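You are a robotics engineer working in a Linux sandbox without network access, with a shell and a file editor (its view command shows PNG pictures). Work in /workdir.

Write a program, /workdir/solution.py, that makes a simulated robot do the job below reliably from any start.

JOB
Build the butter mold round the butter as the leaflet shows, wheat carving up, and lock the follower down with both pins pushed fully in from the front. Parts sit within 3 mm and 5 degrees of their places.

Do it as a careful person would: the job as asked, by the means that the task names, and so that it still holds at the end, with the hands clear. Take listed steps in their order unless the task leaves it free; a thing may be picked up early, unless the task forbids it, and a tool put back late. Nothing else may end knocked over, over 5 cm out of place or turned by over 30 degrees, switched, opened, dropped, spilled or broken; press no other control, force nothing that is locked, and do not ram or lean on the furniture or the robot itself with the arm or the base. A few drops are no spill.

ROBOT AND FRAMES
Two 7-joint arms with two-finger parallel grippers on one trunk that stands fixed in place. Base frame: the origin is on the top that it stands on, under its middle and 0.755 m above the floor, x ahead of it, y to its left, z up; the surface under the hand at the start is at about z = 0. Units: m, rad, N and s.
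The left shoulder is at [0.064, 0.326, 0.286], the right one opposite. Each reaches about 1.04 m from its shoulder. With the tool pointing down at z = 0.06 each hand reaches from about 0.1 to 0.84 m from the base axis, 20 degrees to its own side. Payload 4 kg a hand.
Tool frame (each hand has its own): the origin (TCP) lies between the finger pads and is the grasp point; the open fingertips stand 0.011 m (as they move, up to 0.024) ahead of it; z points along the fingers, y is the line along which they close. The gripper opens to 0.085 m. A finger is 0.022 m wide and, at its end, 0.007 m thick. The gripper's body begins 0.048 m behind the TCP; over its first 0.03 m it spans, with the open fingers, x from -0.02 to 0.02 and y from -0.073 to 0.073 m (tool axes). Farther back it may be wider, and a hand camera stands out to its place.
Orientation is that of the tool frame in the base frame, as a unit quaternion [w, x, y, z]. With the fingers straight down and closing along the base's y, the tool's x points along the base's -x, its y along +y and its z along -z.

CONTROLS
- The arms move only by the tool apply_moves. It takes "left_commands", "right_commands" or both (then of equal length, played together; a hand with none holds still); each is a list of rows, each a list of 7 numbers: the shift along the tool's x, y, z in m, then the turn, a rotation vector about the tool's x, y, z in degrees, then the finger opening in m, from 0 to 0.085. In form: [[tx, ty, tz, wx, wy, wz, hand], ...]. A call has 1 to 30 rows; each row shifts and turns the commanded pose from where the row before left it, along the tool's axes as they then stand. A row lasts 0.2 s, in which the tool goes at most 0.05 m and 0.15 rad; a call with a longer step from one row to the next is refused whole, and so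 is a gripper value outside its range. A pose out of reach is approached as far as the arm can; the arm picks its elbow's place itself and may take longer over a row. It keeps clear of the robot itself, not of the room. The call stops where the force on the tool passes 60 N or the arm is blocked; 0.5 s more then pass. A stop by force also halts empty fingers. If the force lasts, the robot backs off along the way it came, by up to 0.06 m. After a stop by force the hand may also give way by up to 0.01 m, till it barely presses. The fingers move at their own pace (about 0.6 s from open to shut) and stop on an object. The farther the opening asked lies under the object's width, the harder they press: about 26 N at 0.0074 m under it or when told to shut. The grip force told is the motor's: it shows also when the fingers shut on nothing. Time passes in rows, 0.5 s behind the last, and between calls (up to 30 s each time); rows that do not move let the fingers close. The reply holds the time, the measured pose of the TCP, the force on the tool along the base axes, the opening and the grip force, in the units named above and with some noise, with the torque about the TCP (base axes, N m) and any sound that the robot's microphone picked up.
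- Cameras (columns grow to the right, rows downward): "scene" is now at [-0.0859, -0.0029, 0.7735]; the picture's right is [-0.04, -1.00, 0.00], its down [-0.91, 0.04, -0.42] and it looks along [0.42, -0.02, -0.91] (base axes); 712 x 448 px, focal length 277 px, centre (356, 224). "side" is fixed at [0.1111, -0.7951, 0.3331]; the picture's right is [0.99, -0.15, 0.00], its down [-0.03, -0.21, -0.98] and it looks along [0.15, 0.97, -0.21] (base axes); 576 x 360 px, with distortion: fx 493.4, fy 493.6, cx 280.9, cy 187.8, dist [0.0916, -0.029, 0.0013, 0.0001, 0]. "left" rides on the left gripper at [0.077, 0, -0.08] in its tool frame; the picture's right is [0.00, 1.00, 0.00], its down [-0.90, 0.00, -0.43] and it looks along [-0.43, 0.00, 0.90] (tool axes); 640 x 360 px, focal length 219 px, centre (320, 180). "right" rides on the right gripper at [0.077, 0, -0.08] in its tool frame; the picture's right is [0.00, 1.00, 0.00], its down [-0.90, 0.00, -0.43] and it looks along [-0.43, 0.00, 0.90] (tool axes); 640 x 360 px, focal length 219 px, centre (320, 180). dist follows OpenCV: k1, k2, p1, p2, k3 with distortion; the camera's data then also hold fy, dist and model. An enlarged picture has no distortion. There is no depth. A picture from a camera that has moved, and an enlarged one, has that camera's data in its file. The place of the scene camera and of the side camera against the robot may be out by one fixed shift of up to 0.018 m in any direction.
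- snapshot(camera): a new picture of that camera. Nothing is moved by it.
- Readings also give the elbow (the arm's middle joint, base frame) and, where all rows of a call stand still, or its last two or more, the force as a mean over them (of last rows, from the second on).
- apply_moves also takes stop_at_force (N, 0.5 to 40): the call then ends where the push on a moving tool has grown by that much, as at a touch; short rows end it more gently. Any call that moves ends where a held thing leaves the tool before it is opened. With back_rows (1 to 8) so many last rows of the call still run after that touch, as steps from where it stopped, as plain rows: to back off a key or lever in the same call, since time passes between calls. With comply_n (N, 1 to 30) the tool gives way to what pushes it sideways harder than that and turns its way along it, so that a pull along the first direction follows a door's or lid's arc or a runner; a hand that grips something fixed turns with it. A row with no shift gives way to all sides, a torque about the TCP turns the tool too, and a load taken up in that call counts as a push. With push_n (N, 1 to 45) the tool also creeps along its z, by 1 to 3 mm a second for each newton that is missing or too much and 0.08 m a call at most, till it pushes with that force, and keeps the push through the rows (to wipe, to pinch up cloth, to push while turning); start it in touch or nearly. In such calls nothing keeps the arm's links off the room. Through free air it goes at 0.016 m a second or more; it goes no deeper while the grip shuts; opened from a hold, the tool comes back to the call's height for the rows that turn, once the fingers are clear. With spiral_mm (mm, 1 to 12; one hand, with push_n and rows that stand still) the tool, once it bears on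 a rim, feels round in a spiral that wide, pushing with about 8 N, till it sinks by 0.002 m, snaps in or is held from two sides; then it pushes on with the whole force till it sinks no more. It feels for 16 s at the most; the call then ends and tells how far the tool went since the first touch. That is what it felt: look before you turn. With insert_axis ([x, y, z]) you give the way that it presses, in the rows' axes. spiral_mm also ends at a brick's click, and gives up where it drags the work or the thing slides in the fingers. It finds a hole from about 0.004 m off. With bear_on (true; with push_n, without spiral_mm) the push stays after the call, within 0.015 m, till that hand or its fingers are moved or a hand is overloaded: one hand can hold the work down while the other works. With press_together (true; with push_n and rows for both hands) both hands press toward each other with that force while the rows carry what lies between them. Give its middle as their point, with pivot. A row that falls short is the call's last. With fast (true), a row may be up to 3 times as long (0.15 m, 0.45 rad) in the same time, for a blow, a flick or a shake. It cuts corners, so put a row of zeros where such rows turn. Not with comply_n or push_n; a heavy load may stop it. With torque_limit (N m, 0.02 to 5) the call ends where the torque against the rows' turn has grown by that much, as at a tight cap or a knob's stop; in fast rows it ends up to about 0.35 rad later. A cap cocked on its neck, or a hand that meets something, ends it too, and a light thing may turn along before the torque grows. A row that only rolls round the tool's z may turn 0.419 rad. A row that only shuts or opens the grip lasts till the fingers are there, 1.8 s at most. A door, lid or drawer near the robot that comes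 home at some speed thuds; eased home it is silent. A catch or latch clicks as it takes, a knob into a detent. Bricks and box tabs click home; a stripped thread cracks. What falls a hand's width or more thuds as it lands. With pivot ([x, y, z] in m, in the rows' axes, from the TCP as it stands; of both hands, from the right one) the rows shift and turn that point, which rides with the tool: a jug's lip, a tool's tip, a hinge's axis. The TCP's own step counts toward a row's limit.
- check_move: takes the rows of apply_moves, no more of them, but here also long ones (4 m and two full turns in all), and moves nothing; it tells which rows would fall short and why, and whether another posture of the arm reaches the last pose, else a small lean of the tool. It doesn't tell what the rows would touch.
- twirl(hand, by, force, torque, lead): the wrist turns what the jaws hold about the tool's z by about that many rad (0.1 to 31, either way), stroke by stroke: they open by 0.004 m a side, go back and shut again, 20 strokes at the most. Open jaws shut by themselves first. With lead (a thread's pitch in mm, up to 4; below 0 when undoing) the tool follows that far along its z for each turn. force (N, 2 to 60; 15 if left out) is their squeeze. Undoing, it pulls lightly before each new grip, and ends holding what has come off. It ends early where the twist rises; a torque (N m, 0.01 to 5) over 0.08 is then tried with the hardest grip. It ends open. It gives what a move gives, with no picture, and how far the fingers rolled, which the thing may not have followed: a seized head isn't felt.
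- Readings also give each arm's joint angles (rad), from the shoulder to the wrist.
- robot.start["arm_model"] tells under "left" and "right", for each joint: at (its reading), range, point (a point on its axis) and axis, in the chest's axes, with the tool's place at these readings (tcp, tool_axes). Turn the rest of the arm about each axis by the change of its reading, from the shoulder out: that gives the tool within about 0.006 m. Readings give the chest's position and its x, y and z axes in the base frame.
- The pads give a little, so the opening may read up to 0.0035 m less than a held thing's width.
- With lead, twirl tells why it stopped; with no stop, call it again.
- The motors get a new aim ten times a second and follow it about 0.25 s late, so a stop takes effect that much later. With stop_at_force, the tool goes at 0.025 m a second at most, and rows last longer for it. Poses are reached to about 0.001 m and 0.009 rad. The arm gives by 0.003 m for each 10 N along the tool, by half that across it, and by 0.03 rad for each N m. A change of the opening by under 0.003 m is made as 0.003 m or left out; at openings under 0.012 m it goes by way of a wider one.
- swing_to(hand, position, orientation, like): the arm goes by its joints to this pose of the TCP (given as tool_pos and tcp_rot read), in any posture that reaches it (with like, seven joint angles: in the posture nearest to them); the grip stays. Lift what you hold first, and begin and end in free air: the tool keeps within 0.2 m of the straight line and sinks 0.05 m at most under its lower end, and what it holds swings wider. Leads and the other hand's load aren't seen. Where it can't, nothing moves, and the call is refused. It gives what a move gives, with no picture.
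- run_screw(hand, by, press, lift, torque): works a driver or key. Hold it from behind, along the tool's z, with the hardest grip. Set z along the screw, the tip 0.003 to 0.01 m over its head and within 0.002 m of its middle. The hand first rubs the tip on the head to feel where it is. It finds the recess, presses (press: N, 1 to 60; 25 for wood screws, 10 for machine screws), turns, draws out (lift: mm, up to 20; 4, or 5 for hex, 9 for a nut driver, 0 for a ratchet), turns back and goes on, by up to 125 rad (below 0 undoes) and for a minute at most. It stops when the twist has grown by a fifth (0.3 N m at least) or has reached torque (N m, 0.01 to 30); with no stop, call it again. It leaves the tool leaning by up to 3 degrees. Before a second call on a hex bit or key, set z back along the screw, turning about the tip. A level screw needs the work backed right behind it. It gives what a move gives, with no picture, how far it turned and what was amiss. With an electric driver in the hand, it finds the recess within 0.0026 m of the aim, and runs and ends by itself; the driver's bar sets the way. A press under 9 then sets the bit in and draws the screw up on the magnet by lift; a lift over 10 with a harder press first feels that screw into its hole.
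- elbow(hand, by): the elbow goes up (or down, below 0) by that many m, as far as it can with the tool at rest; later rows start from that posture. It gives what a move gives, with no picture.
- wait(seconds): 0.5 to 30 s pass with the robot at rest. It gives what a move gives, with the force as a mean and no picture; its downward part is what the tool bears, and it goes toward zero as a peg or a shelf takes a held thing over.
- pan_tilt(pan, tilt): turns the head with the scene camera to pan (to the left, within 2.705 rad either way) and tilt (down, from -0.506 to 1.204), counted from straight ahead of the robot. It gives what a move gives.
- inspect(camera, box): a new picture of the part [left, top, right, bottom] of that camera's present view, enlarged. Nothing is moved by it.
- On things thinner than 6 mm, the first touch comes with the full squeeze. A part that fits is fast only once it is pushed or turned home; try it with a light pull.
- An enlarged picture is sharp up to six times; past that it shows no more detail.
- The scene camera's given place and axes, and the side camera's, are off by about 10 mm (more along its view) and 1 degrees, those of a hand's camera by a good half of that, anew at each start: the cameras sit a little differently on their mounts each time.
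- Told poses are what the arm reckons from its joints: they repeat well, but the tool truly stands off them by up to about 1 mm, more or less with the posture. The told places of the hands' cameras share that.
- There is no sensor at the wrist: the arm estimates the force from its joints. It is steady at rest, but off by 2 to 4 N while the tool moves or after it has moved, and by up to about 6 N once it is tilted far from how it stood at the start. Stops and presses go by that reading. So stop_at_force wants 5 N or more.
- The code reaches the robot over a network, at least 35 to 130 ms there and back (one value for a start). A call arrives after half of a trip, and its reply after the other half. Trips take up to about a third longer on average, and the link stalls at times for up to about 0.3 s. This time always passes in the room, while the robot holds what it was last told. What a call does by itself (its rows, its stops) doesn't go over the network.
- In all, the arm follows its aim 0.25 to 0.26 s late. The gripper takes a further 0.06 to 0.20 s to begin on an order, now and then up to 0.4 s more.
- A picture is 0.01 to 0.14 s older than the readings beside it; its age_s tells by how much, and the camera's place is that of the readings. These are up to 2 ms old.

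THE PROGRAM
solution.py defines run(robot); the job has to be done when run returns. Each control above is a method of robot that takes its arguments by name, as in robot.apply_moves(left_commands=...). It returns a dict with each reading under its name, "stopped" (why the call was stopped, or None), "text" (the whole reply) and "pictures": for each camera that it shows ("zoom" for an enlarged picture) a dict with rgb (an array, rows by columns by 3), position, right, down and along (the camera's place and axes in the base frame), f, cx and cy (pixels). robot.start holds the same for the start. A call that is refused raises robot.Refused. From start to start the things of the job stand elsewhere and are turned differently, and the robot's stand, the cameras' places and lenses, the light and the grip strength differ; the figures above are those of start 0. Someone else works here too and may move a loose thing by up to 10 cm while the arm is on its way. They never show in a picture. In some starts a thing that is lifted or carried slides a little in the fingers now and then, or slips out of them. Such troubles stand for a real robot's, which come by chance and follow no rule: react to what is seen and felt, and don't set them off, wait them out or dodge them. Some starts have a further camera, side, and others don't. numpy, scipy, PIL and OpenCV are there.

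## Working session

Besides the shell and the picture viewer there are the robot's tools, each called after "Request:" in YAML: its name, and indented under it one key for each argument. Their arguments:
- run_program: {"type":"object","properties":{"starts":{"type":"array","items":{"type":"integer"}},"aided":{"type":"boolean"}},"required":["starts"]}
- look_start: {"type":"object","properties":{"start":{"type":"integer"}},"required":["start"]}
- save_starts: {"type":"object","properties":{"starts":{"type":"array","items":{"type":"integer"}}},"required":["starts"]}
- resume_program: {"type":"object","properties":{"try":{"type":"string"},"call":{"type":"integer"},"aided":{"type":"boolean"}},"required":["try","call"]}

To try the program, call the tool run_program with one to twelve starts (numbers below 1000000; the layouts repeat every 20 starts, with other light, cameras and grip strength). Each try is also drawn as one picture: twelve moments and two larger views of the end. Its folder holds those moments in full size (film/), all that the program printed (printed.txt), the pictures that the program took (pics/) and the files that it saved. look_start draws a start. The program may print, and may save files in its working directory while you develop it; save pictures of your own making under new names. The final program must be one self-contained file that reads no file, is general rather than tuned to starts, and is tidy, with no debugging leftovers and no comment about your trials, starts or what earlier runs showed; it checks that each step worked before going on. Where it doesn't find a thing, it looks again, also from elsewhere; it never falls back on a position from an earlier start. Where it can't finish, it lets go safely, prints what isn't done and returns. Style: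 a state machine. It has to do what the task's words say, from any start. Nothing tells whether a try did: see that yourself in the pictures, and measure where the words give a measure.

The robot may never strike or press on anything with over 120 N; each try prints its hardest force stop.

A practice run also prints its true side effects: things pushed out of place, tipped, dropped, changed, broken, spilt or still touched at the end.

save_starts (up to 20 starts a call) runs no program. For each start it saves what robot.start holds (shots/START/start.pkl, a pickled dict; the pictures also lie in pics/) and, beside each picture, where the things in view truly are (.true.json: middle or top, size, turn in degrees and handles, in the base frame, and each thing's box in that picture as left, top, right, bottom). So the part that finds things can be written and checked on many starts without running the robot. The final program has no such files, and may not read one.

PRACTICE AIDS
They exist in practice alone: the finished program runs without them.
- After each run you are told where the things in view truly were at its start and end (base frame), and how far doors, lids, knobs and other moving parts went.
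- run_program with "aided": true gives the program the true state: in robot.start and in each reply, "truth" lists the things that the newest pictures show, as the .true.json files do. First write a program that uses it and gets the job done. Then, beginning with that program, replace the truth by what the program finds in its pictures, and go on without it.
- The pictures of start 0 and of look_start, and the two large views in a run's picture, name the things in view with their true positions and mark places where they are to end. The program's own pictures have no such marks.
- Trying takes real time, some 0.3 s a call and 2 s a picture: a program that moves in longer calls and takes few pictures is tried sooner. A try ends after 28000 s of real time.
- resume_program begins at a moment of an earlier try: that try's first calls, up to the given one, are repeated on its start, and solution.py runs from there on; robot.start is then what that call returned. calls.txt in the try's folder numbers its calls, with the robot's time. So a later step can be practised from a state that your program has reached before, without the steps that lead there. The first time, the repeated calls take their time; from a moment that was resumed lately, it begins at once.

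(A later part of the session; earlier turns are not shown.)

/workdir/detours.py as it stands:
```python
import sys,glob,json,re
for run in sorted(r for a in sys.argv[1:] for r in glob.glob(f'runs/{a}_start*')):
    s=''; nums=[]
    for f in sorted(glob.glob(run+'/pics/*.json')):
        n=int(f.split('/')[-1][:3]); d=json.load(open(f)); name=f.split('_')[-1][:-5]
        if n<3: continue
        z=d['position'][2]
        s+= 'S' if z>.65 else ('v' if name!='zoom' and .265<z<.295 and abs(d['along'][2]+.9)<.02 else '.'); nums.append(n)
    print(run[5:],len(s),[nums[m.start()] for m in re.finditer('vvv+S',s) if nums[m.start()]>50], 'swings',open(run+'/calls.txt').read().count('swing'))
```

Request:
run_program:
  starts: [1010,1011,1012,1015,1016,1017,1018,1019,1033,1045,1050,1054]

```text
start 1010: the program ran to its end; ended at 837 s after 430 calls; force stops 0; side effects: none; picture: runs/069_start1010/film.png
truly, at the start (base frame, m): carved wheat block middle [0.173, 0.215, 0.018], turned -104.0 degrees; short end wall middle [0.305, 0.215, 0.046], turned 0.0 degrees; long side wall middle [0.28, -0.285, 0.046], turned -90.0 degrees; locking pin middle [0.186, -0.24, 0.03], turned -90.0 degrees; short end wall middle [0.305, 0.15, 0.046], turned 0.0 degrees; long side wall middle [0.345, -0.285, 0.046], turned -90.0 degrees; locking pin middle [0.186, -0.315, 0.03], turned -90.0 degrees; worked butter middle [0.338, -0.005, 0.023], turned -90.0 degrees; follower middle [0.25, 0.085, 0.039], turned 0.0 degrees; dinner candle middle [0.589, 0.354, 0.238], turned 76.0 degrees; leaflet middle [0.615, 0.0, 0.133], turned -90.0 degrees; candlestick middle [0.589, 0.353, 0.07], turned -108.0 degrees; dinner candle middle [0.609, 0.486, 0.238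], turned 101.0 degrees; butter making board middle [0.25, -0.07, 0.017], turned -90.0 degrees; soapstone slab middle [0.215, -0.07, 0.028], turned -90.0 degrees; candlestick middle [0.609, 0.485, 0.07], turned -83.0 degrees
truly, at the end (base frame, m): carved wheat block middle [0.215, -0.07, 0.044], turned -90.0 degrees; short end wall middle [0.216, -0.013, 0.064], turned 0.0 degrees; long side wall middle [0.249, -0.07, 0.064], turned -90.0 degrees; locking pin middle [0.209, -0.039, 0.086], turned -90.0 degrees; short end wall middle [0.216, -0.127, 0.064], turned 0.0 degrees; long side wall middle [0.181, -0.07, 0.064], turned -90.0 degrees; locking pin middle [0.209, -0.1, 0.086], turned -90.0 degrees; worked butter middle [0.215, -0.071, 0.061], turned -90.0 degrees; follower middle [0.216, -0.07, 0.099], turned 90.0 degrees; dinner candle middle [0.589, 0.354, 0.238], turned 76.0 degrees; dinner candle middle [0.609, 0.486, 0.238], turned 101.0 degrees; salt shaker middle [0.516, -0.629, 0.06], turned -83.0 degrees; serving turntable middle [0.528, -0.52, 0.022], turned to -0.0 degrees (shut 0.0, open 360.0); pepper shaker middle [0.567, -0.623, 0.06], turned -83.0 degrees; candlestick middle [0.589, 0.353, 0.07], turned -108.0 degrees; candlestick middle [0.609, 0.485, 0.07], turned -83.0 degrees
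truly, parts that move: serving turntable turns from 0 (shut) to 360 (open) degrees: -0 at the start, -0 to -0 on the way, -0 at the end
The mold is built and both pins are in.

start 1011: the program ran to its end; ended at 821 s after 480 calls; force stops 0; side effects: none; picture: runs/069_start1011/film.png
truly, at the start (base frame, m): carved wheat block middle [0.153, 0.194, 0.018], turned -70.0 degrees; short end wall middle [0.305, 0.215, 0.046], turned 0.0 degrees; long side wall middle [0.28, -0.285, 0.046], turned -90.0 degrees; locking pin middle [0.186, -0.24, 0.03], turned -90.0 degrees; short end wall middle [0.305, 0.15, 0.046], turned 0.0 degrees; long side wall middle [0.345, -0.285, 0.046], turned -90.0 degrees; locking pin middle [0.186, -0.315, 0.03], turned -90.0 degrees; worked butter middle [0.338, -0.005, 0.023], turned -90.0 degrees; follower middle [0.25, 0.085, 0.039], turned 0.0 degrees; leaflet middle [0.615, 0.0, 0.133], turned -90.0 degrees; serving turntable middle [0.589, -0.537, 0.022], turned to -0.0 degrees (shut 0.0, open 360.0); dinner candle middle [0.616, 0.328, 0.238], turned 73.0 degrees; salt shaker middle [0.554, -0.641, 0.06], turned -95.0 degrees; pepper shaker middle [0.605, -0.646, 0.06], turned -95.0 degrees; butter making board middle [0.25, -0.07, 0.017], turned -90.0 degrees; soapstone slab middle [0.215, -0.07, 0.028], turned -90.0 degrees
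truly, at the end (base frame, m): carved wheat block middle [0.216, -0.07, 0.044], turned -90.0 degrees; short end wall middle [0.216, -0.013, 0.064], turned 0.0 degrees; long side wall middle [0.249, -0.071, 0.064], turned -90.0 degrees; locking pin middle [0.209, -0.04, 0.086], turned -90.0 degrees; short end wall middle [0.216, -0.127, 0.064], turned 0.0 degrees; long side wall middle [0.181, -0.071, 0.064], turned -90.0 degrees; locking pin middle [0.209, -0.102, 0.086], turned -90.0 degrees; worked butter middle [0.215, -0.069, 0.061], turned -90.0 degrees; follower middle [0.216, -0.071, 0.099], turned -90.0 degrees; dinner candle middle [0.58, 0.472, 0.238], turned 100.0 degrees; dinner candle middle [0.616, 0.328, 0.238], turned 73.0 degrees; candlestick middle [0.58, 0.471, 0.07], turned -84.0 degrees; salt shaker middle [0.554, -0.641, 0.06], turned -95.0 degrees; serving turntable middle [0.589, -0.537, 0.022], turned to -0.0 degrees (shut 0.0, open 360.0); pepper shaker middle [0.605, -0.646, 0.06], turned -95.0 degrees
truly, parts that move: serving turntable turns from 0 (shut) to 360 (open) degrees: -0 at the start, -0 to -0 on the way, -0 at the end
The mold is built and both pins are in.

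start 1012: the program ran to its end; ended at 749 s after 435 calls; force stops 0; side effects: none; picture: runs/069_start1012/film.png
truly, at the start (base frame, m): carved wheat block middle [0.174, 0.244, 0.018], turned -158.0 degrees; short end wall middle [0.355, 0.315, 0.046], turned 0.0 degrees; long side wall middle [0.33, -0.185, 0.046], turned -90.0 degrees; locking pin middle [0.236, -0.14, 0.03], turned -90.0 degrees; short end wall middle [0.355, 0.25, 0.046], turned 0.0 degrees; long side wall middle [0.395, -0.185, 0.046], turned -90.0 degrees; locking pin middle [0.236, -0.215, 0.03], turned -90.0 degrees; worked butter middle [0.388, 0.095, 0.023], turned -90.0 degrees; follower middle [0.3, 0.185, 0.039], turned 0.0 degrees; dinner candle middle [0.661, 0.455, 0.238], turned 100.0 degrees; butter making board middle [0.3, 0.03, 0.017], turned -90.0 degrees; soapstone slab middle [0.265, 0.03, 0.028], turned -90.0 degrees; leaflet middle [0.665, 0.1, 0.133], turned -90.0 degrees; dinner candle middle [0.703, 0.579, 0.238], turned 91.0 degrees; candlestick middle [0.661, 0.454, 0.07], turned -84.0 degrees
truly, at the end (base frame, m): carved wheat block middle [0.265, 0.03, 0.044], turned -90.0 degrees; short end wall middle [0.266, 0.087, 0.064], turned 0.0 degrees; long side wall middle [0.299, 0.029, 0.064], turned -90.0 degrees; locking pin middle [0.259, 0.06, 0.086], turned -90.0 degrees; short end wall middle [0.266, -0.027, 0.064], turned 0.0 degrees; long side wall middle [0.231, 0.029, 0.064], turned -90.0 degrees; locking pin middle [0.259, -0.002, 0.086], turned -90.0 degrees; worked butter middle [0.265, 0.031, 0.061], turned -90.0 degrees; follower middle [0.266, 0.03, 0.099], turned 90.0 degrees; dinner candle middle [0.661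, 0.455, 0.238], turned 100.0 degrees; dinner candle middle [0.703, 0.579, 0.238], turned 91.0 degrees; salt shaker middle [0.595, -0.628, 0.06], turned -101.0 degrees
truly, parts that move: serving turntable turns from 0 (shut) to 360 (open) degrees: -0 at the start, -0 to -0 on the way, -0 at the end
The mold is built and both pins are in.

start 1015: the program ran to its end; ended at 794 s after 441 calls; force stops 0; side effects: none; picture: runs/069_start1015/film.png
truly, at the start (base frame, m): carved wheat block middle [0.169, 0.215, 0.017], turned -129.0 degrees; short end wall middle [0.355, 0.315, 0.046], turned 0.0 degrees; long side wall middle [0.33, -0.185, 0.046], turned -90.0 degrees; locking pin middle [0.236, -0.14, 0.03], turned -90.0 degrees; short end wall middle [0.355, 0.25, 0.046], turned 0.0 degrees; long side wall middle [0.395, -0.185, 0.046], turned -90.0 degrees; locking pin middle [0.236, -0.215, 0.03], turned -90.0 degrees; worked butter middle [0.388, 0.095, 0.023], turned -90.0 degrees; follower middle [0.3, 0.185, 0.039], turned 0.0 degrees; dinner candle middle [0.655, 0.387, 0.238], turned 110.0 degrees; leaflet middle [0.665, 0.1, 0.133], turned -90.0 degrees; candlestick middle [0.656, 0.386, 0.07], turned -74.0 degrees; dinner candle middle [0.693, 0.58, 0.238], turned 86.0 degrees; butter making board middle [0.3, 0.03, 0.017], turned -90.0 degrees; soapstone slab middle [0.265, 0.03, 0.028], turned -90.0 degrees; candlestick middle [0.693, 0.579, 0.07], turned -99.0 degrees
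truly, at the end (base frame, m): carved wheat block middle [0.265, 0.03, 0.044], turned -90.0 degrees; short end wall middle [0.266, 0.087, 0.064], turned 0.0 degrees; long side wall middle [0.299, 0.03, 0.064], turned -90.0 degrees; locking pin middle [0.259, 0.062, 0.086], turned -90.0 degrees; short end wall middle [0.266, -0.027, 0.064], turned 0.0 degrees; long side wall middle [0.231, 0.03, 0.064], turned -90.0 degrees; locking pin middle [0.259, -0.001, 0.086], turned -90.0 degrees; worked butter middle [0.266, 0.029, 0.061], turned -90.0 degrees; follower middle [0.266, 0.03, 0.099], turned 90.0 degrees; dinner candle middle [0.655, 0.387, 0.238], turned 110.0 degrees; salt shaker middle [0.561, -0.527, 0.06], turned -125.0 degrees; pepper shaker middle [0.603, -0.556, 0.06], turned -125.0 degrees; dinner candle middle [0.693, 0.58, 0.238], turned 86.0 degrees
truly, parts that move: serving turntable turns from 0 (shut) to 360 (open) degrees: -0 at the start, -0 to -0 on the way, -0 at the end
The mold is built and both pins are in.

start 1016: the program ran to its end; ended at 910 s after 514 calls; force stops 0; side effects: none; picture: runs/069_start1016/film.png
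truly, at the start (base frame, m): carved wheat block middle [0.206, 0.233, 0.018], turned -113.0 degrees; short end wall middle [0.355, 0.215, 0.046], turned 0.0 degrees; long side wall middle [0.33, -0.285, 0.046], turned -90.0 degrees; locking pin middle [0.236, -0.24, 0.03], turned -90.0 degrees; short end wall middle [0.355, 0.15, 0.046], turned 0.0 degrees; long side wall middle [0.395, -0.285, 0.046], turned -90.0 degrees; locking pin middle [0.236, -0.315, 0.03], turned -90.0 degrees; worked butter middle [0.402, 0.041, 0.023], turned -85.0 degrees; follower middle [0.3, 0.085, 0.039], turned 0.0 degrees; leaflet middle [0.665, 0.0, 0.133], turned -90.0 degrees; dinner candle middle [0.652, 0.357, 0.238], turned 84.0 degrees; butter making board middle [0.3, -0.07, 0.017], turned -90.0 degrees; soapstone slab middle [0.265, -0.07, 0.028], turned -90.0 degrees; candlestick middle [0.652, 0.356, 0.07], turned -101.0 degrees; serving turntable middle [0.636, -0.626, 0.022], turned to -0.0 degrees (shut 0.0, open 360.0)
truly, at the end (base frame, m): carved wheat block middle [0.265, -0.07, 0.044], turned -90.0 degrees; short end wall middle [0.266, -0.013, 0.064], turned 0.0 degrees; long side wall middle [0.299, -0.07, 0.064], turned -90.0 degrees; locking pin middle [0.259, -0.039, 0.086], turned -90.0 degrees; short end wall middle [0.266, -0.127, 0.064], turned 0.0 degrees; long side wall middle [0.231, -0.071, 0.064], turned -90.0 degrees; locking pin middle [0.259, -0.102, 0.086], turned -90.0 degrees; worked butter middle [0.266, -0.07, 0.061], turned -90.0 degrees; follower middle [0.265, -0.071, 0.099], turned 90.0 degrees; dinner candle middle [0.652, 0.357, 0.238], turned 84.0 degrees; dinner candle middle [0.697, 0.474, 0.238], turned 100.0 degrees
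truly, parts that move: serving turntable turns from 0 (shut) to 360 (open) degrees: -0 at the start, -0 to -0 on the way, -0 at the end
the wheat block slipped out of the fingers; looking for it
The mold is built and both pins are in.

start 1017: the program ran to its end; ended at 733 s after 402 calls; force stops 0; side effects: none; picture: runs/069_start1017/film.png
truly, at the start (base frame, m): carved wheat block middle [0.207, 0.237, 0.018], turned 59.0 degrees; short end wall middle [0.355, 0.215, 0.046], turned 0.0 degrees; long side wall middle [0.33, -0.285, 0.046], turned -90.0 degrees; locking pin middle [0.236, -0.24, 0.03], turned -90.0 degrees; short end wall middle [0.355, 0.15, 0.046], turned 0.0 degrees; long side wall middle [0.395, -0.285, 0.046], turned -90.0 degrees; locking pin middle [0.236, -0.315, 0.03], turned -90.0 degrees; worked butter middle [0.38, -0.043, 0.023], turned 82.0 degrees; follower middle [0.3, 0.085, 0.039], turned 0.0 degrees; dinner candle middle [0.674, 0.329, 0.238], turned 101.0 degrees; leaflet middle [0.665, 0.0, 0.133], turned -90.0 degrees; soapstone slab middle [0.265, -0.07, 0.028], turned -90.0 degrees; butter making board middle [0.3, -0.07, 0.017], turned -90.0 degrees; candlestick middle [0.674, 0.327, 0.07], turned -84.0 degrees; dinner candle middle [0.68, 0.473, 0.238], turned 95.0 degrees
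truly, at the end (base frame, m): carved wheat block middle [0.265, -0.07, 0.044], turned 90.0 degrees; short end wall middle [0.265, -0.013, 0.064], turned 0.0 degrees; long side wall middle [0.299, -0.071, 0.064], turned -90.0 degrees; locking pin middle [0.259, -0.04, 0.086], turned -90.0 degrees; short end wall middle [0.266, -0.127, 0.064], turned 0.0 degrees; long side wall middle [0.231, -0.071, 0.064], turned -90.0 degrees; locking pin middle [0.259, -0.102, 0.086], turned -90.0 degrees; worked butter middle [0.264, -0.069, 0.061], turned 90.0 degrees; follower middle [0.266, -0.071, 0.099], turned -90.0 degrees; dinner candle middle [0.68, 0.473, 0.238], turned 95.0 degrees; dinner candle middle [0.674, 0.329, 0.238], turned 101.0 degrees
truly, parts that move: serving turntable turns from 0 (shut) to 360 (open) degrees: -0 at the start, -0 to -0 on the way, -0 at the end
The mold is built and both pins are in.

start 1018: the program ran to its end; ended at 764 s after 424 calls; force stops 0; side effects: none; picture: runs/069_start1018/film.png
truly, at the start (base frame, m): carved wheat block middle [0.173, 0.254, 0.018], turned -132.0 degrees; short end wall middle [0.305, 0.265, 0.046], turned 0.0 degrees; long side wall middle [0.28, -0.235, 0.046], turned -90.0 degrees; locking pin middle [0.186, -0.19, 0.03], turned -90.0 degrees; short end wall middle [0.305, 0.2, 0.046], turned 0.0 degrees; long side wall middle [0.345, -0.235, 0.046], turned -90.0 degrees; locking pin middle [0.186, -0.265, 0.03], turned -90.0 degrees; worked butter middle [0.352, 0.009, 0.023], turned 103.0 degrees; follower middle [0.25, 0.135, 0.039], turned 0.0 degrees; dinner candle middle [0.625, 0.379, 0.238], turned 93.0 degrees; dinner candle middle [0.618, 0.515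, 0.238], turned 92.0 degrees; candlestick middle [0.625, 0.378, 0.07], turned -91.0 degrees; leaflet middle [0.615, 0.05, 0.133], turned -90.0 degrees; candlestick middle [0.618, 0.514, 0.07], turned -92.0 degrees; butter making board middle [0.25, -0.02, 0.017], turned -90.0 degrees; soapstone slab middle [0.215, -0.02, 0.028], turned -90.0 degrees
truly, at the end (base frame, m): carved wheat block middle [0.215, -0.02, 0.044], turned -90.0 degrees; short end wall middle [0.216, 0.037, 0.064], turned 0.0 degrees; long side wall middle [0.249, -0.02, 0.064], turned -90.0 degrees; locking pin middle [0.209, 0.011, 0.086], turned -90.0 degrees; short end wall middle [0.216, -0.077, 0.064], turned 0.0 degrees; long side wall middle [0.181, -0.02, 0.064], turned -90.0 degrees; locking pin middle [0.209, -0.051, 0.086], turned -90.0 degrees; worked butter middle [0.215, -0.02, 0.061], turned 90.0 degrees; follower middle [0.216, -0.02, 0.099], turned 90.0 degrees; dinner candle middle [0.618, 0.515, 0.238], turned 92.0 degrees; dinner candle middle [0.625, 0.379, 0.238], turned 93.0 degrees; salt shaker middle [0.53, -0.687, 0.06], turned -101.0 degrees; serving turntable middle [0.575, -0.586, 0.022], turned to -0.0 degrees (shut 0.0, open 360.0); candlestick middle [0.618, 0.514, 0.07], turned -92.0 degrees
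truly, parts that move: serving turntable turns from 0 (shut) to 360 (open) degrees: -0 at the start, -0 to -0 on the way, -0 at the end
The mold is built and both pins are in.

start 1019: the program ran to its end; ended at 837 s after 468 calls; force stops 0; side effects: none; picture: runs/069_start1019/film.png
truly, at the start (base frame, m): carved wheat block middle [0.18, 0.289, 0.018], turned 28.0 degrees; short end wall middle [0.305, 0.265, 0.046], turned 0.0 degrees; long side wall middle [0.28, -0.235, 0.046], turned -90.0 degrees; locking pin middle [0.186, -0.19, 0.03], turned -90.0 degrees; short end wall middle [0.305, 0.2, 0.046], turned 0.0 degrees; long side wall middle [0.345, -0.235, 0.046], turned -90.0 degrees; locking pin middle [0.186, -0.265, 0.03], turned -90.0 degrees; worked butter middle [0.338, 0.045, 0.023], turned -90.0 degrees; follower middle [0.25, 0.135, 0.039], turned 0.0 degrees; dinner candle middle [0.635, 0.397, 0.238], turned 77.0 degrees; dinner candle middle [0.641, 0.53, 0.238], turned 102.0 degrees; leaflet middle [0.615, 0.05, 0.133], turned -90.0 degrees; candlestick middle [0.635, 0.396, 0.07], turned -108.0 degrees; butter making board middle [0.25, -0.02, 0.017], turned -90.0 degrees; soapstone slab middle [0.215, -0.02, 0.028], turned -90.0 degrees; candlestick middle [0.641, 0.529, 0.07], turned -82.0 degrees
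truly, at the end (base frame, m): carved wheat block middle [0.215, -0.02, 0.044], turned 90.0 degrees; short end wall middle [0.216, 0.037, 0.064], turned 0.0 degrees; long side wall middle [0.249, -0.02, 0.064], turned -90.0 degrees; locking pin middle [0.209, 0.01, 0.086], turned -90.0 degrees; short end wall middle [0.215, -0.077, 0.064], turned 0.0 degrees; long side wall middle [0.181, -0.02, 0.064], turned -90.0 degrees; locking pin middle [0.209, -0.052, 0.086], turned -90.0 degrees; worked butter middle [0.215, -0.019, 0.061], turned -90.0 degrees; follower middle [0.215, -0.02, 0.099], turned 90.0 degrees; dinner candle middle [0.635, 0.397, 0.238], turned 77.0 degrees; dinner candle middle [0.641, 0.53, 0.238], turned 102.0 degrees; salt shaker middle [0.521, -0.569, 0.06], turned -96.0 degrees; pepper shaker middle [0.572, -0.574, 0.06], turned -96.0 degrees; serving turntable middle [0.557, -0.465, 0.022], turned to -0.0 degrees (shut 0.0, open 360.0)
truly, parts that move: serving turntable turns from 0 (shut) to 360 (open) degrees: -0 at the start, -0 to -0 on the way, -0 at the end
The mold is built and both pins are in.

start 1033: the program ran to its end; ended at 884 s after 492 calls; force stops 0; side effects: none; picture: runs/069_start1033/film.png
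truly, at the start (base frame, m): carved wheat block middle [0.205, 0.154, 0.018], turned 159.0 degrees; short end wall middle [0.355, 0.165, 0.046], turned 0.0 degrees; long side wall middle [0.33, -0.335, 0.046], turned -90.0 degrees; locking pin middle [0.236, -0.29, 0.03], turned -90.0 degrees; short end wall middle [0.355, 0.1, 0.046], turned 0.0 degrees; long side wall middle [0.395, -0.335, 0.046], turned -90.0 degrees; locking pin middle [0.236, -0.365, 0.03], turned -90.0 degrees; worked butter middle [0.387, -0.119, 0.023], turned 75.0 degrees; follower middle [0.3, 0.035, 0.039], turned 0.0 degrees; dinner candle middle [0.655, 0.255, 0.238], turned 105.0 degrees; leaflet middle [0.665, -0.05, 0.133], turned -90.0 degrees; serving turntable middle [0.615, -0.673, 0.022], turned to -0.0 degrees (shut 0.0, open 360.0); butter making board middle [0.3, -0.12, 0.017], turned -90.0 degrees; soapstone slab middle [0.265, -0.12, 0.028], turned -90.0 degrees; candlestick middle [0.656, 0.254, 0.07], turned -79.0 degrees; salt shaker middle [0.584, -0.779, 0.06], turned -93.0 degrees
truly, at the end (base frame, m): carved wheat block middle [0.265, -0.12, 0.044], turned 90.0 degrees; short end wall middle [0.266, -0.063, 0.064], turned 0.0 degrees; long side wall middle [0.299, -0.12, 0.064], turned -90.0 degrees; locking pin middle [0.259, -0.089, 0.086], turned -90.0 degrees; short end wall middle [0.266, -0.177, 0.064], turned 0.0 degrees; long side wall middle [0.231, -0.12, 0.064], turned -90.0 degrees; locking pin middle [0.259, -0.151, 0.086], turned -90.0 degrees; worked butter middle [0.265, -0.119, 0.061], turned 90.0 degrees; follower middle [0.266, -0.12, 0.099], turned 90.0 degrees; dinner candle middle [0.651, 0.431, 0.238], turned 104.0 degrees; dinner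 candle middle [0.655, 0.255, 0.238], turned 105.0 degrees
truly, parts that move: serving turntable turns from 0 (shut) to 360 (open) degrees: -0 at the start, -0 to -0 on the way, -0 at the end
The mold is built and both pins are in.

start 1045: the program ran to its end; ended at 832 s after 463 calls; force stops 0; side effects: none; picture: runs/069_start1045/film.png
truly, at the start (base frame, m): carved wheat block middle [0.181, 0.259, 0.018], turned 55.0 degrees; short end wall middle [0.305, 0.265, 0.046], turned 0.0 degrees; long side wall middle [0.28, -0.235, 0.046], turned -90.0 degrees; locking pin middle [0.186, -0.19, 0.03], turned -90.0 degrees; short end wall middle [0.305, 0.2, 0.046], turned 0.0 degrees; long side wall middle [0.345, -0.235, 0.046], turned -90.0 degrees; locking pin middle [0.186, -0.265, 0.03], turned -90.0 degrees; worked butter middle [0.338, 0.045, 0.023], turned -90.0 degrees; follower middle [0.25, 0.135, 0.039], turned 0.0 degrees; dinner candle middle [0.6, 0.354, 0.238], turned 88.0 degrees; leaflet middle [0.615, 0.05, 0.133], turned -90.0 degrees; candlestick middle [0.6, 0.353, 0.07], turned -96.0 degrees; dinner candle middle [0.617, 0.529, 0.238], turned 122.0 degrees; butter making board middle [0.25, -0.02, 0.017], turned -90.0 degrees; soapstone slab middle [0.215, -0.02, 0.028], turned -90.0 degrees
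truly, at the end (base frame, m): carved wheat block middle [0.215, -0.02, 0.044], turned 90.0 degrees; short end wall middle [0.216, 0.037, 0.064], turned 0.0 degrees; long side wall middle [0.249, -0.02, 0.064], turned -90.0 degrees; locking pin middle [0.209, 0.011, 0.086], turned -90.0 degrees; short end wall middle [0.216, -0.077, 0.064], turned 0.0 degrees; long side wall middle [0.181, -0.02, 0.064], turned -90.0 degrees; locking pin middle [0.209, -0.051, 0.086], turned -90.0 degrees; worked butter middle [0.215, -0.02, 0.061], turned -90.0 degrees; follower middle [0.215, -0.02, 0.099], turned 90.0 degrees; dinner candle middle [0.6, 0.354, 0.238], turned 88.0 degrees; dinner candle middle [0.617, 0.529, 0.238], turned 122.0 degrees; candlestick middle [0.6, 0.353, 0.07], turned -96.0 degrees; candlestick middle [0.618, 0.528, 0.07], turned -62.0 degrees; salt shaker middle [0.55, -0.702, 0.06], turned -100.0 degrees; serving turntable middle [0.593, -0.601, 0.022], turned to -0.0 degrees (shut 0.0, open 360.0)
truly, parts that move: serving turntable turns from 0 (shut) to 360 (open) degrees: -0 at the start, -0 to -0 on the way, -0 at the end
The mold is built and both pins are in.

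start 1050: the program ran to its end; ended at 823 s after 481 calls; force stops 0; side effects: none; picture: runs/069_start1050/film.png
truly, at the start (base frame, m): carved wheat block middle [0.173, 0.215, 0.018], turned -104.0 degrees; short end wall middle [0.305, 0.215, 0.046], turned 0.0 degrees; long side wall middle [0.28, -0.285, 0.046], turned -90.0 degrees; locking pin middle [0.186, -0.24, 0.03], turned -90.0 degrees; short end wall middle [0.305, 0.15, 0.046], turned 0.0 degrees; long side wall middle [0.345, -0.285, 0.046], turned -90.0 degrees; locking pin middle [0.186, -0.315, 0.03], turned -90.0 degrees; worked butter middle [0.338, -0.005, 0.023], turned -90.0 degrees; follower middle [0.25, 0.085, 0.039], turned 0.0 degrees; dinner candle middle [0.589, 0.354, 0.238], turned 76.0 degrees; leaflet middle [0.615, 0.0, 0.133], turned -90.0 degrees; candlestick middle [0.589, 0.353, 0.07], turned -108.0 degrees; serving turntable middle [0.528, -0.52, 0.022], turned to -0.0 degrees (shut 0.0, open 360.0); dinner candle middle [0.609, 0.486, 0.238], turned 101.0 degrees; butter making board middle [0.25, -0.07, 0.017], turned -90.0 degrees; soapstone slab middle [0.215, -0.07, 0.028], turned -90.0 degrees
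truly, at the end (base frame, m): carved wheat block middle [0.215, -0.07, 0.044], turned -90.0 degrees; short end wall middle [0.216, -0.013, 0.064], turned 0.0 degrees; long side wall middle [0.249, -0.071, 0.064], turned -90.0 degrees; locking pin middle [0.209, -0.039, 0.086], turned -90.0 degrees; short end wall middle [0.216, -0.127, 0.064], turned 0.0 degrees; long side wall middle [0.181, -0.071, 0.064], turned -90.0 degrees; locking pin middle [0.209, -0.102, 0.086], turned -90.0 degrees; worked butter middle [0.215, -0.069, 0.061], turned -90.0 degrees; follower middle [0.215, -0.07, 0.099], turned 90.0 degrees; dinner candle middle [0.589, 0.354, 0.238], turned 76.0 degrees; dinner candle middle [0.609, 0.486, 0.238], turned 101.0 degrees; salt shaker middle [0.516, -0.629, 0.06], turned -83.0 degrees; serving turntable middle [0.528, -0.52, 0.022], turned to -0.0 degrees (shut 0.0, open 360.0); pepper shaker middle [0.567, -0.623, 0.06], turned -83.0 degrees; candlestick middle [0.589, 0.353, 0.07], turned -108.0 degrees; candlestick middle [0.609, 0.485, 0.07], turned -83.0 degrees
truly, parts that move: serving turntable turns from 0 (shut) to 360 (open) degrees: -0 at the start, -0 to -0 on the way, -0 at the end
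The mold is built and both pins are in.

start 1054: the program ran to its end; ended at 708 s after 400 calls; force stops 0; side effects: none; picture: runs/069_start1054/film.png
truly, at the start (base frame, m): carved wheat block middle [0.212, 0.256, 0.018], turned -140.0 degrees; short end wall middle [0.355, 0.265, 0.046], turned 0.0 degrees; long side wall middle [0.33, -0.235, 0.046], turned -90.0 degrees; locking pin middle [0.236, -0.19, 0.03], turned -90.0 degrees; short end wall middle [0.355, 0.2, 0.046], turned 0.0 degrees; long side wall middle [0.395, -0.235, 0.046], turned -90.0 degrees; locking pin middle [0.236, -0.265, 0.03], turned -90.0 degrees; worked butter middle [0.388, 0.045, 0.023], turned -90.0 degrees; follower middle [0.3, 0.135, 0.039], turned 0.0 degrees; dinner candle middle [0.645, 0.343, 0.238], turned 105.0 degrees; butter making board middle [0.3, -0.02, 0.017], turned -90.0 degrees; soapstone slab middle [0.265, -0.02, 0.028], turned -90.0 degrees; leaflet middle [0.665, 0.05, 0.133], turned -90.0 degrees; candlestick middle [0.646, 0.342, 0.07], turned -79.0 degrees
truly, at the end (base frame, m): carved wheat block middle [0.265, -0.02, 0.044], turned -90.0 degrees; short end wall middle [0.266, 0.037, 0.064], turned 0.0 degrees; long side wall middle [0.299, -0.021, 0.064], turned -90.0 degrees; locking pin middle [0.259, 0.01, 0.086], turned -90.0 degrees; short end wall middle [0.266, -0.077, 0.064], turned 0.0 degrees; long side wall middle [0.231, -0.021, 0.064], turned -90.0 degrees; locking pin middle [0.259, -0.052, 0.086], turned -90.0 degrees; worked butter middle [0.265, -0.022, 0.061], turned -90.0 degrees; follower middle [0.266, -0.021, 0.099], turned 90.0 degrees; dinner candle middle [0.645, 0.343, 0.238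], turned 105.0 degrees; dinner candle middle [0.699, 0.518, 0.238], turned 102.0 degrees; salt shaker middle [0.567, -0.682, 0.06], turned -116.0 degrees
truly, parts that move: serving turntable turns from 0 (shut) to 360 (open) degrees: -0 at the start, -0 to -0 on the way, -0 at the end
The mold is built and both pins are in.
```

```bash
cd /workdir && python3 wheat.py 069 && python3 detours.py 069 && cmp solution.py runs/069_start1054/solution.py && cat runs/069_start*/printed.txt | sort | uniq -c && cat sheet.py
```

```text
069_start1010 158 [308] swings 1
069_start1011 160 [] swings 0
069_start1012 149 [] swings 0
069_start1015 150 [] swings 0
069_start1016 168 [75, 393] swings 0
069_start1017 157 [] swings 0
069_start1018 152 [] swings 0
069_start1019 160 [176] swings 0
069_start1033 171 [445] swings 0
069_start1045 160 [] swings 0
069_start1050 153 [] swings 0
069_start1054 149 [] swings 0
     12 The mold is built and both pins are in.
      1 the wheat block slipped out of the fingers; looking for it
import sys, cv2, numpy as np, glob
run, out, names = sys.argv[1], sys.argv[2], sys.argv[3:]
tiles = []
for n in names:
    f = glob.glob(f'runs/{run}/pics/{n}_*.png')[0]
    im = cv2.resize(cv2.imread(f), (640, 380)); cv2.putText(im, f.split('/')[-1], (5, 20), 0, 0.6, (0, 255, 255), 2); tiles.append(im)
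while len(tiles) % 3: tiles.append(np.zeros_like(tiles[0]))
cv2.imwrite(out, np.vstack([np.hstack(tiles[i:i + 3]) for i in range(0, len(tiles), 3)]))
```

View /workdir/v/wheat.png

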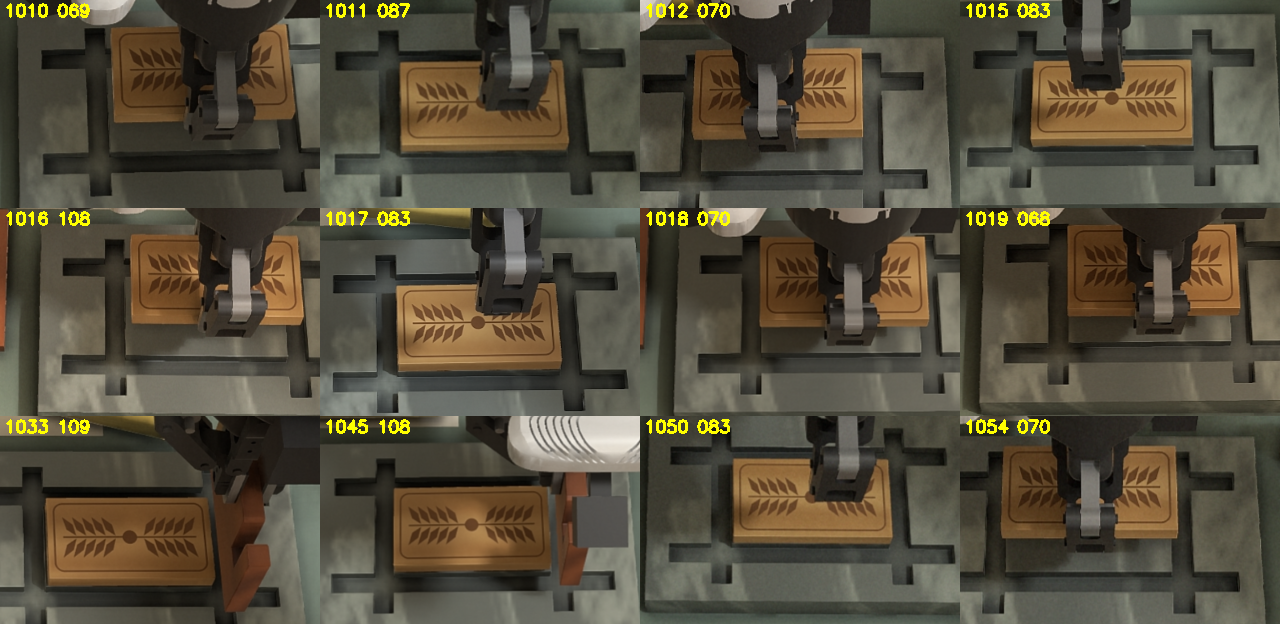

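View /workdir/runs/069_start1016/film.png

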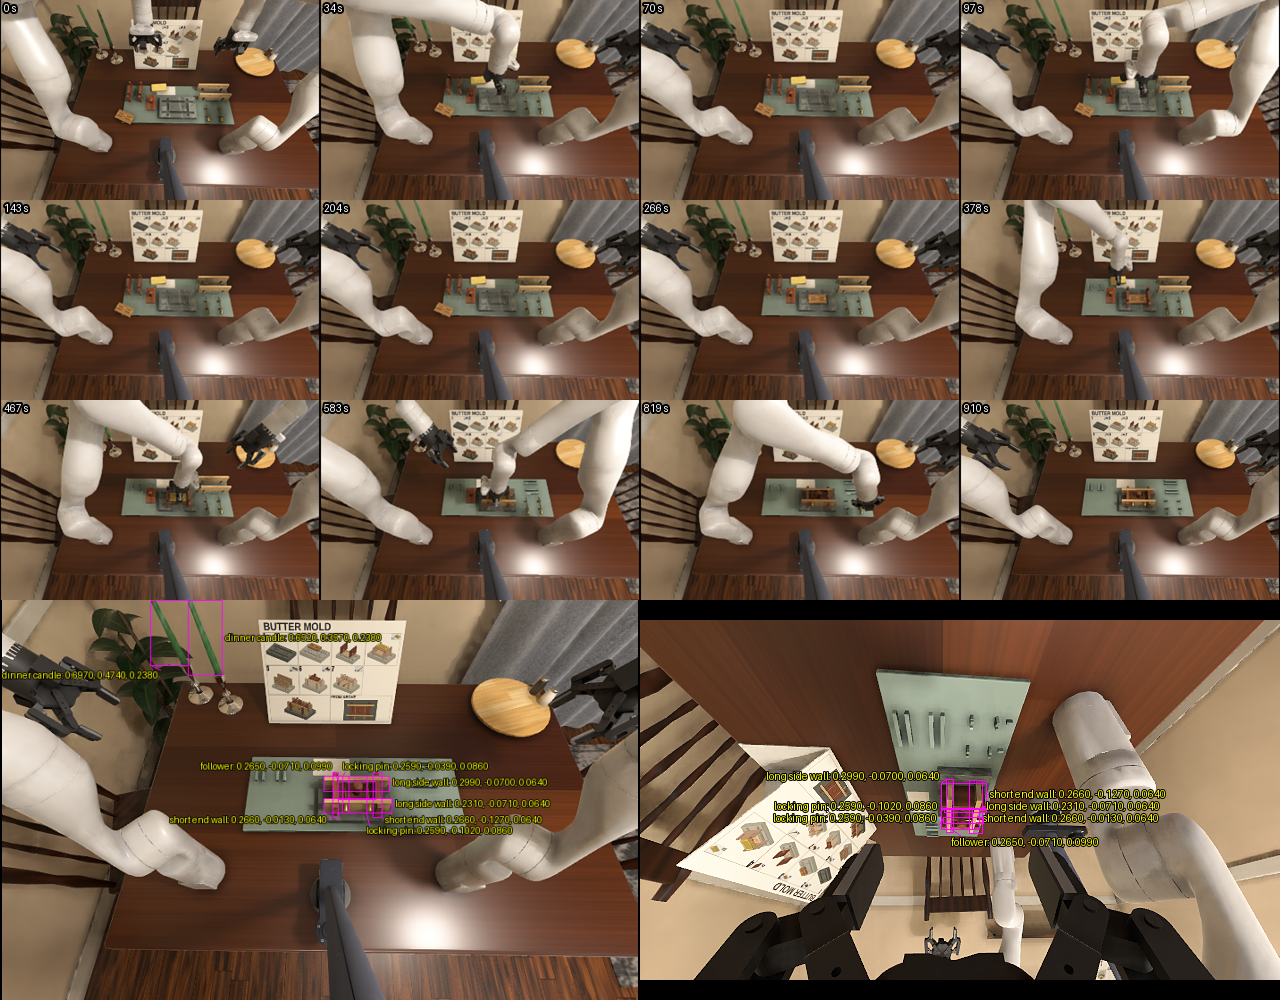

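```bash
cd /workdir && cat detours.py; for p in 1010:308 1016:393 1019:176 1033:445 1016:75; do s=${p%:*}; n=${p#*:}; echo == $s $n; ls runs/069_start$s/pics/*.png | xargs -n1 basename | awk -F_ -v n=$n '$1+0>=n-28 && $1+0<=n+25' | tr '\n' ' '; echo; done
```

```text
import sys,glob,json,re
for run in sorted(r for a in sys.argv[1:] for r in glob.glob(f'runs/{a}_start*')):
    s=''; nums=[]
    for f in sorted(glob.glob(run+'/pics/*.json')):
        n=int(f.split('/')[-1][:3]); d=json.load(open(f)); name=f.split('_')[-1][:-5]
        if n<3: continue
        z=d['position'][2]
        s+= 'S' if z>.65 else ('v' if name!='zoom' and .265<z<.295 and abs(d['along'][2]+.9)<.02 else '.'); nums.append(n)
    print(run[5:],len(s),[nums[m.start()] for m in re.finditer('vvv+S',s) if nums[m.start()]>50], 'swings',open(run+'/calls.txt').read().count('swing'))
== 1010 308
281_zoom.png 288_right.png 289_zoom.png 290_zoom.png 295_zoom.png 298_zoom.png 301_zoom.png 308_right.png 311_right.png 314_right.png 317_right.png 322_zoom.png 323_zoom.png 328_zoom.png 331_zoom.png 333_right.png 
== 1016 393
365_zoom.png 366_zoom.png 374_right.png 375_zoom.png 376_zoom.png 380_zoom.png 383_zoom.png 386_zoom.png 393_right.png 396_right.png 399_right.png 402_right.png 405_zoom.png 406_zoom.png 409_zoom.png 412_zoom.png 414_right.png 
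== 1019 176
148_zoom.png 154_right.png 155_zoom.png 156_zoom.png 162_zoom.png 166_zoom.png 169_zoom.png 176_right.png 179_right.png 182_right.png 185_right.png 188_zoom.png 189_zoom.png 193_zoom.png 196_zoom.png 198_left.png 
== 1033 445
420_zoom.png 423_zoom.png 425_left.png 445_right.png 448_right.png 451_right.png 454_right.png 457_zoom.png 458_zoom.png 461_zoom.png 464_zoom.png 
== 1016 75
047_right.png 050_zoom.png 051_zoom.png 055_zoom.png 059_zoom.png 061_right.png 075_right.png 079_right.png 082_right.png 086_right.png 089_zoom.png 090_zoom.png 094_zoom.png 097_zoom.png 100_right.png 
```

```bash
cd /workdir && sed -n 1,60p solution.py; grep -nE "open\(|import |print\(|truth|TODO|start [0-9]" solution.py
```

```text
"""Builds the butter mold round the butter, and locks the follower down with the two pins.

Each part is a small model of boxes and edges that is fitted to the cameras' pictures. `Job` is the state
machine. After learning how the cameras sit, it goes through the leaflet's steps, each by the states

    find_part -> plan_grasp -> approach -> take -> carry -> insert -> let_go -> check (-> push_pin)

A part that was moved or has slipped out is looked for from all sides (survey). It is slid into the open if
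it leaves the fingers no room (push_clear), and passed from hand to hand if it lies the wrong way up
(hand_over). A pin that hangs part way in is slid on (straighten_pin).
"""

import copy
import itertools
from dataclasses import dataclass, field, replace

import cv2
import numpy as np
from scipy import ndimage
from scipy.optimize import least_squares
from scipy.spatial.distance import cdist
from scipy.spatial.transform import Rotation

MM = 0.001


# ---------------------------------------------------------------- poses (4 x 4 matrices)

def unit(v):
    v = np.asarray(v, float)
    return v / np.maximum(np.linalg.norm(v, axis=-1, keepdims=True), 1e-12)


def frame(position=(0, 0, 0), rotation=np.eye(3)):
    pose = np.eye(4)
    pose[:3, :3], pose[:3, 3] = rotation, position
    return pose


def shift(x=0.0, y=0.0, z=0.0):
    return frame((x, y, z))


def turn(axis, degrees):
    return frame(rotation=Rotation.from_euler(axis, degrees, degrees=True).as_matrix())


def twist(v):
    """The pose for a shift v[:3] and a rotation vector v[3:]."""
    return frame(v[:3], Rotation.from_rotvec(v[3:]).as_matrix())


def untwist(pose):
    return np.r_[pose[:3, 3], Rotation.from_matrix(pose[:3, :3]).as_rotvec()]


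def inv(pose):
    return frame(-pose[:3, :3].T @ pose[:3, 3], pose[:3, :3].T)


13:import copy
14:import itertools
15:from dataclasses import dataclass, field, replace
17:import cv2
18:import numpy as np
19:from scipy import ndimage
20:from scipy.optimize import least_squares
21:from scipy.spatial.distance import cdist
22:from scipy.spatial.transform import Rotation
1737:        print(f'{self.step.name} slipped out of the fingers; looking for it')
1895:        print('The mold is built and both pins are in.')
1921:            print('The arms could not be moved aside.')
1922:        print(f'Stopped: {reason}. Not done:', ', '.join(step.name for step in STEPS if step not in self.placed))
```

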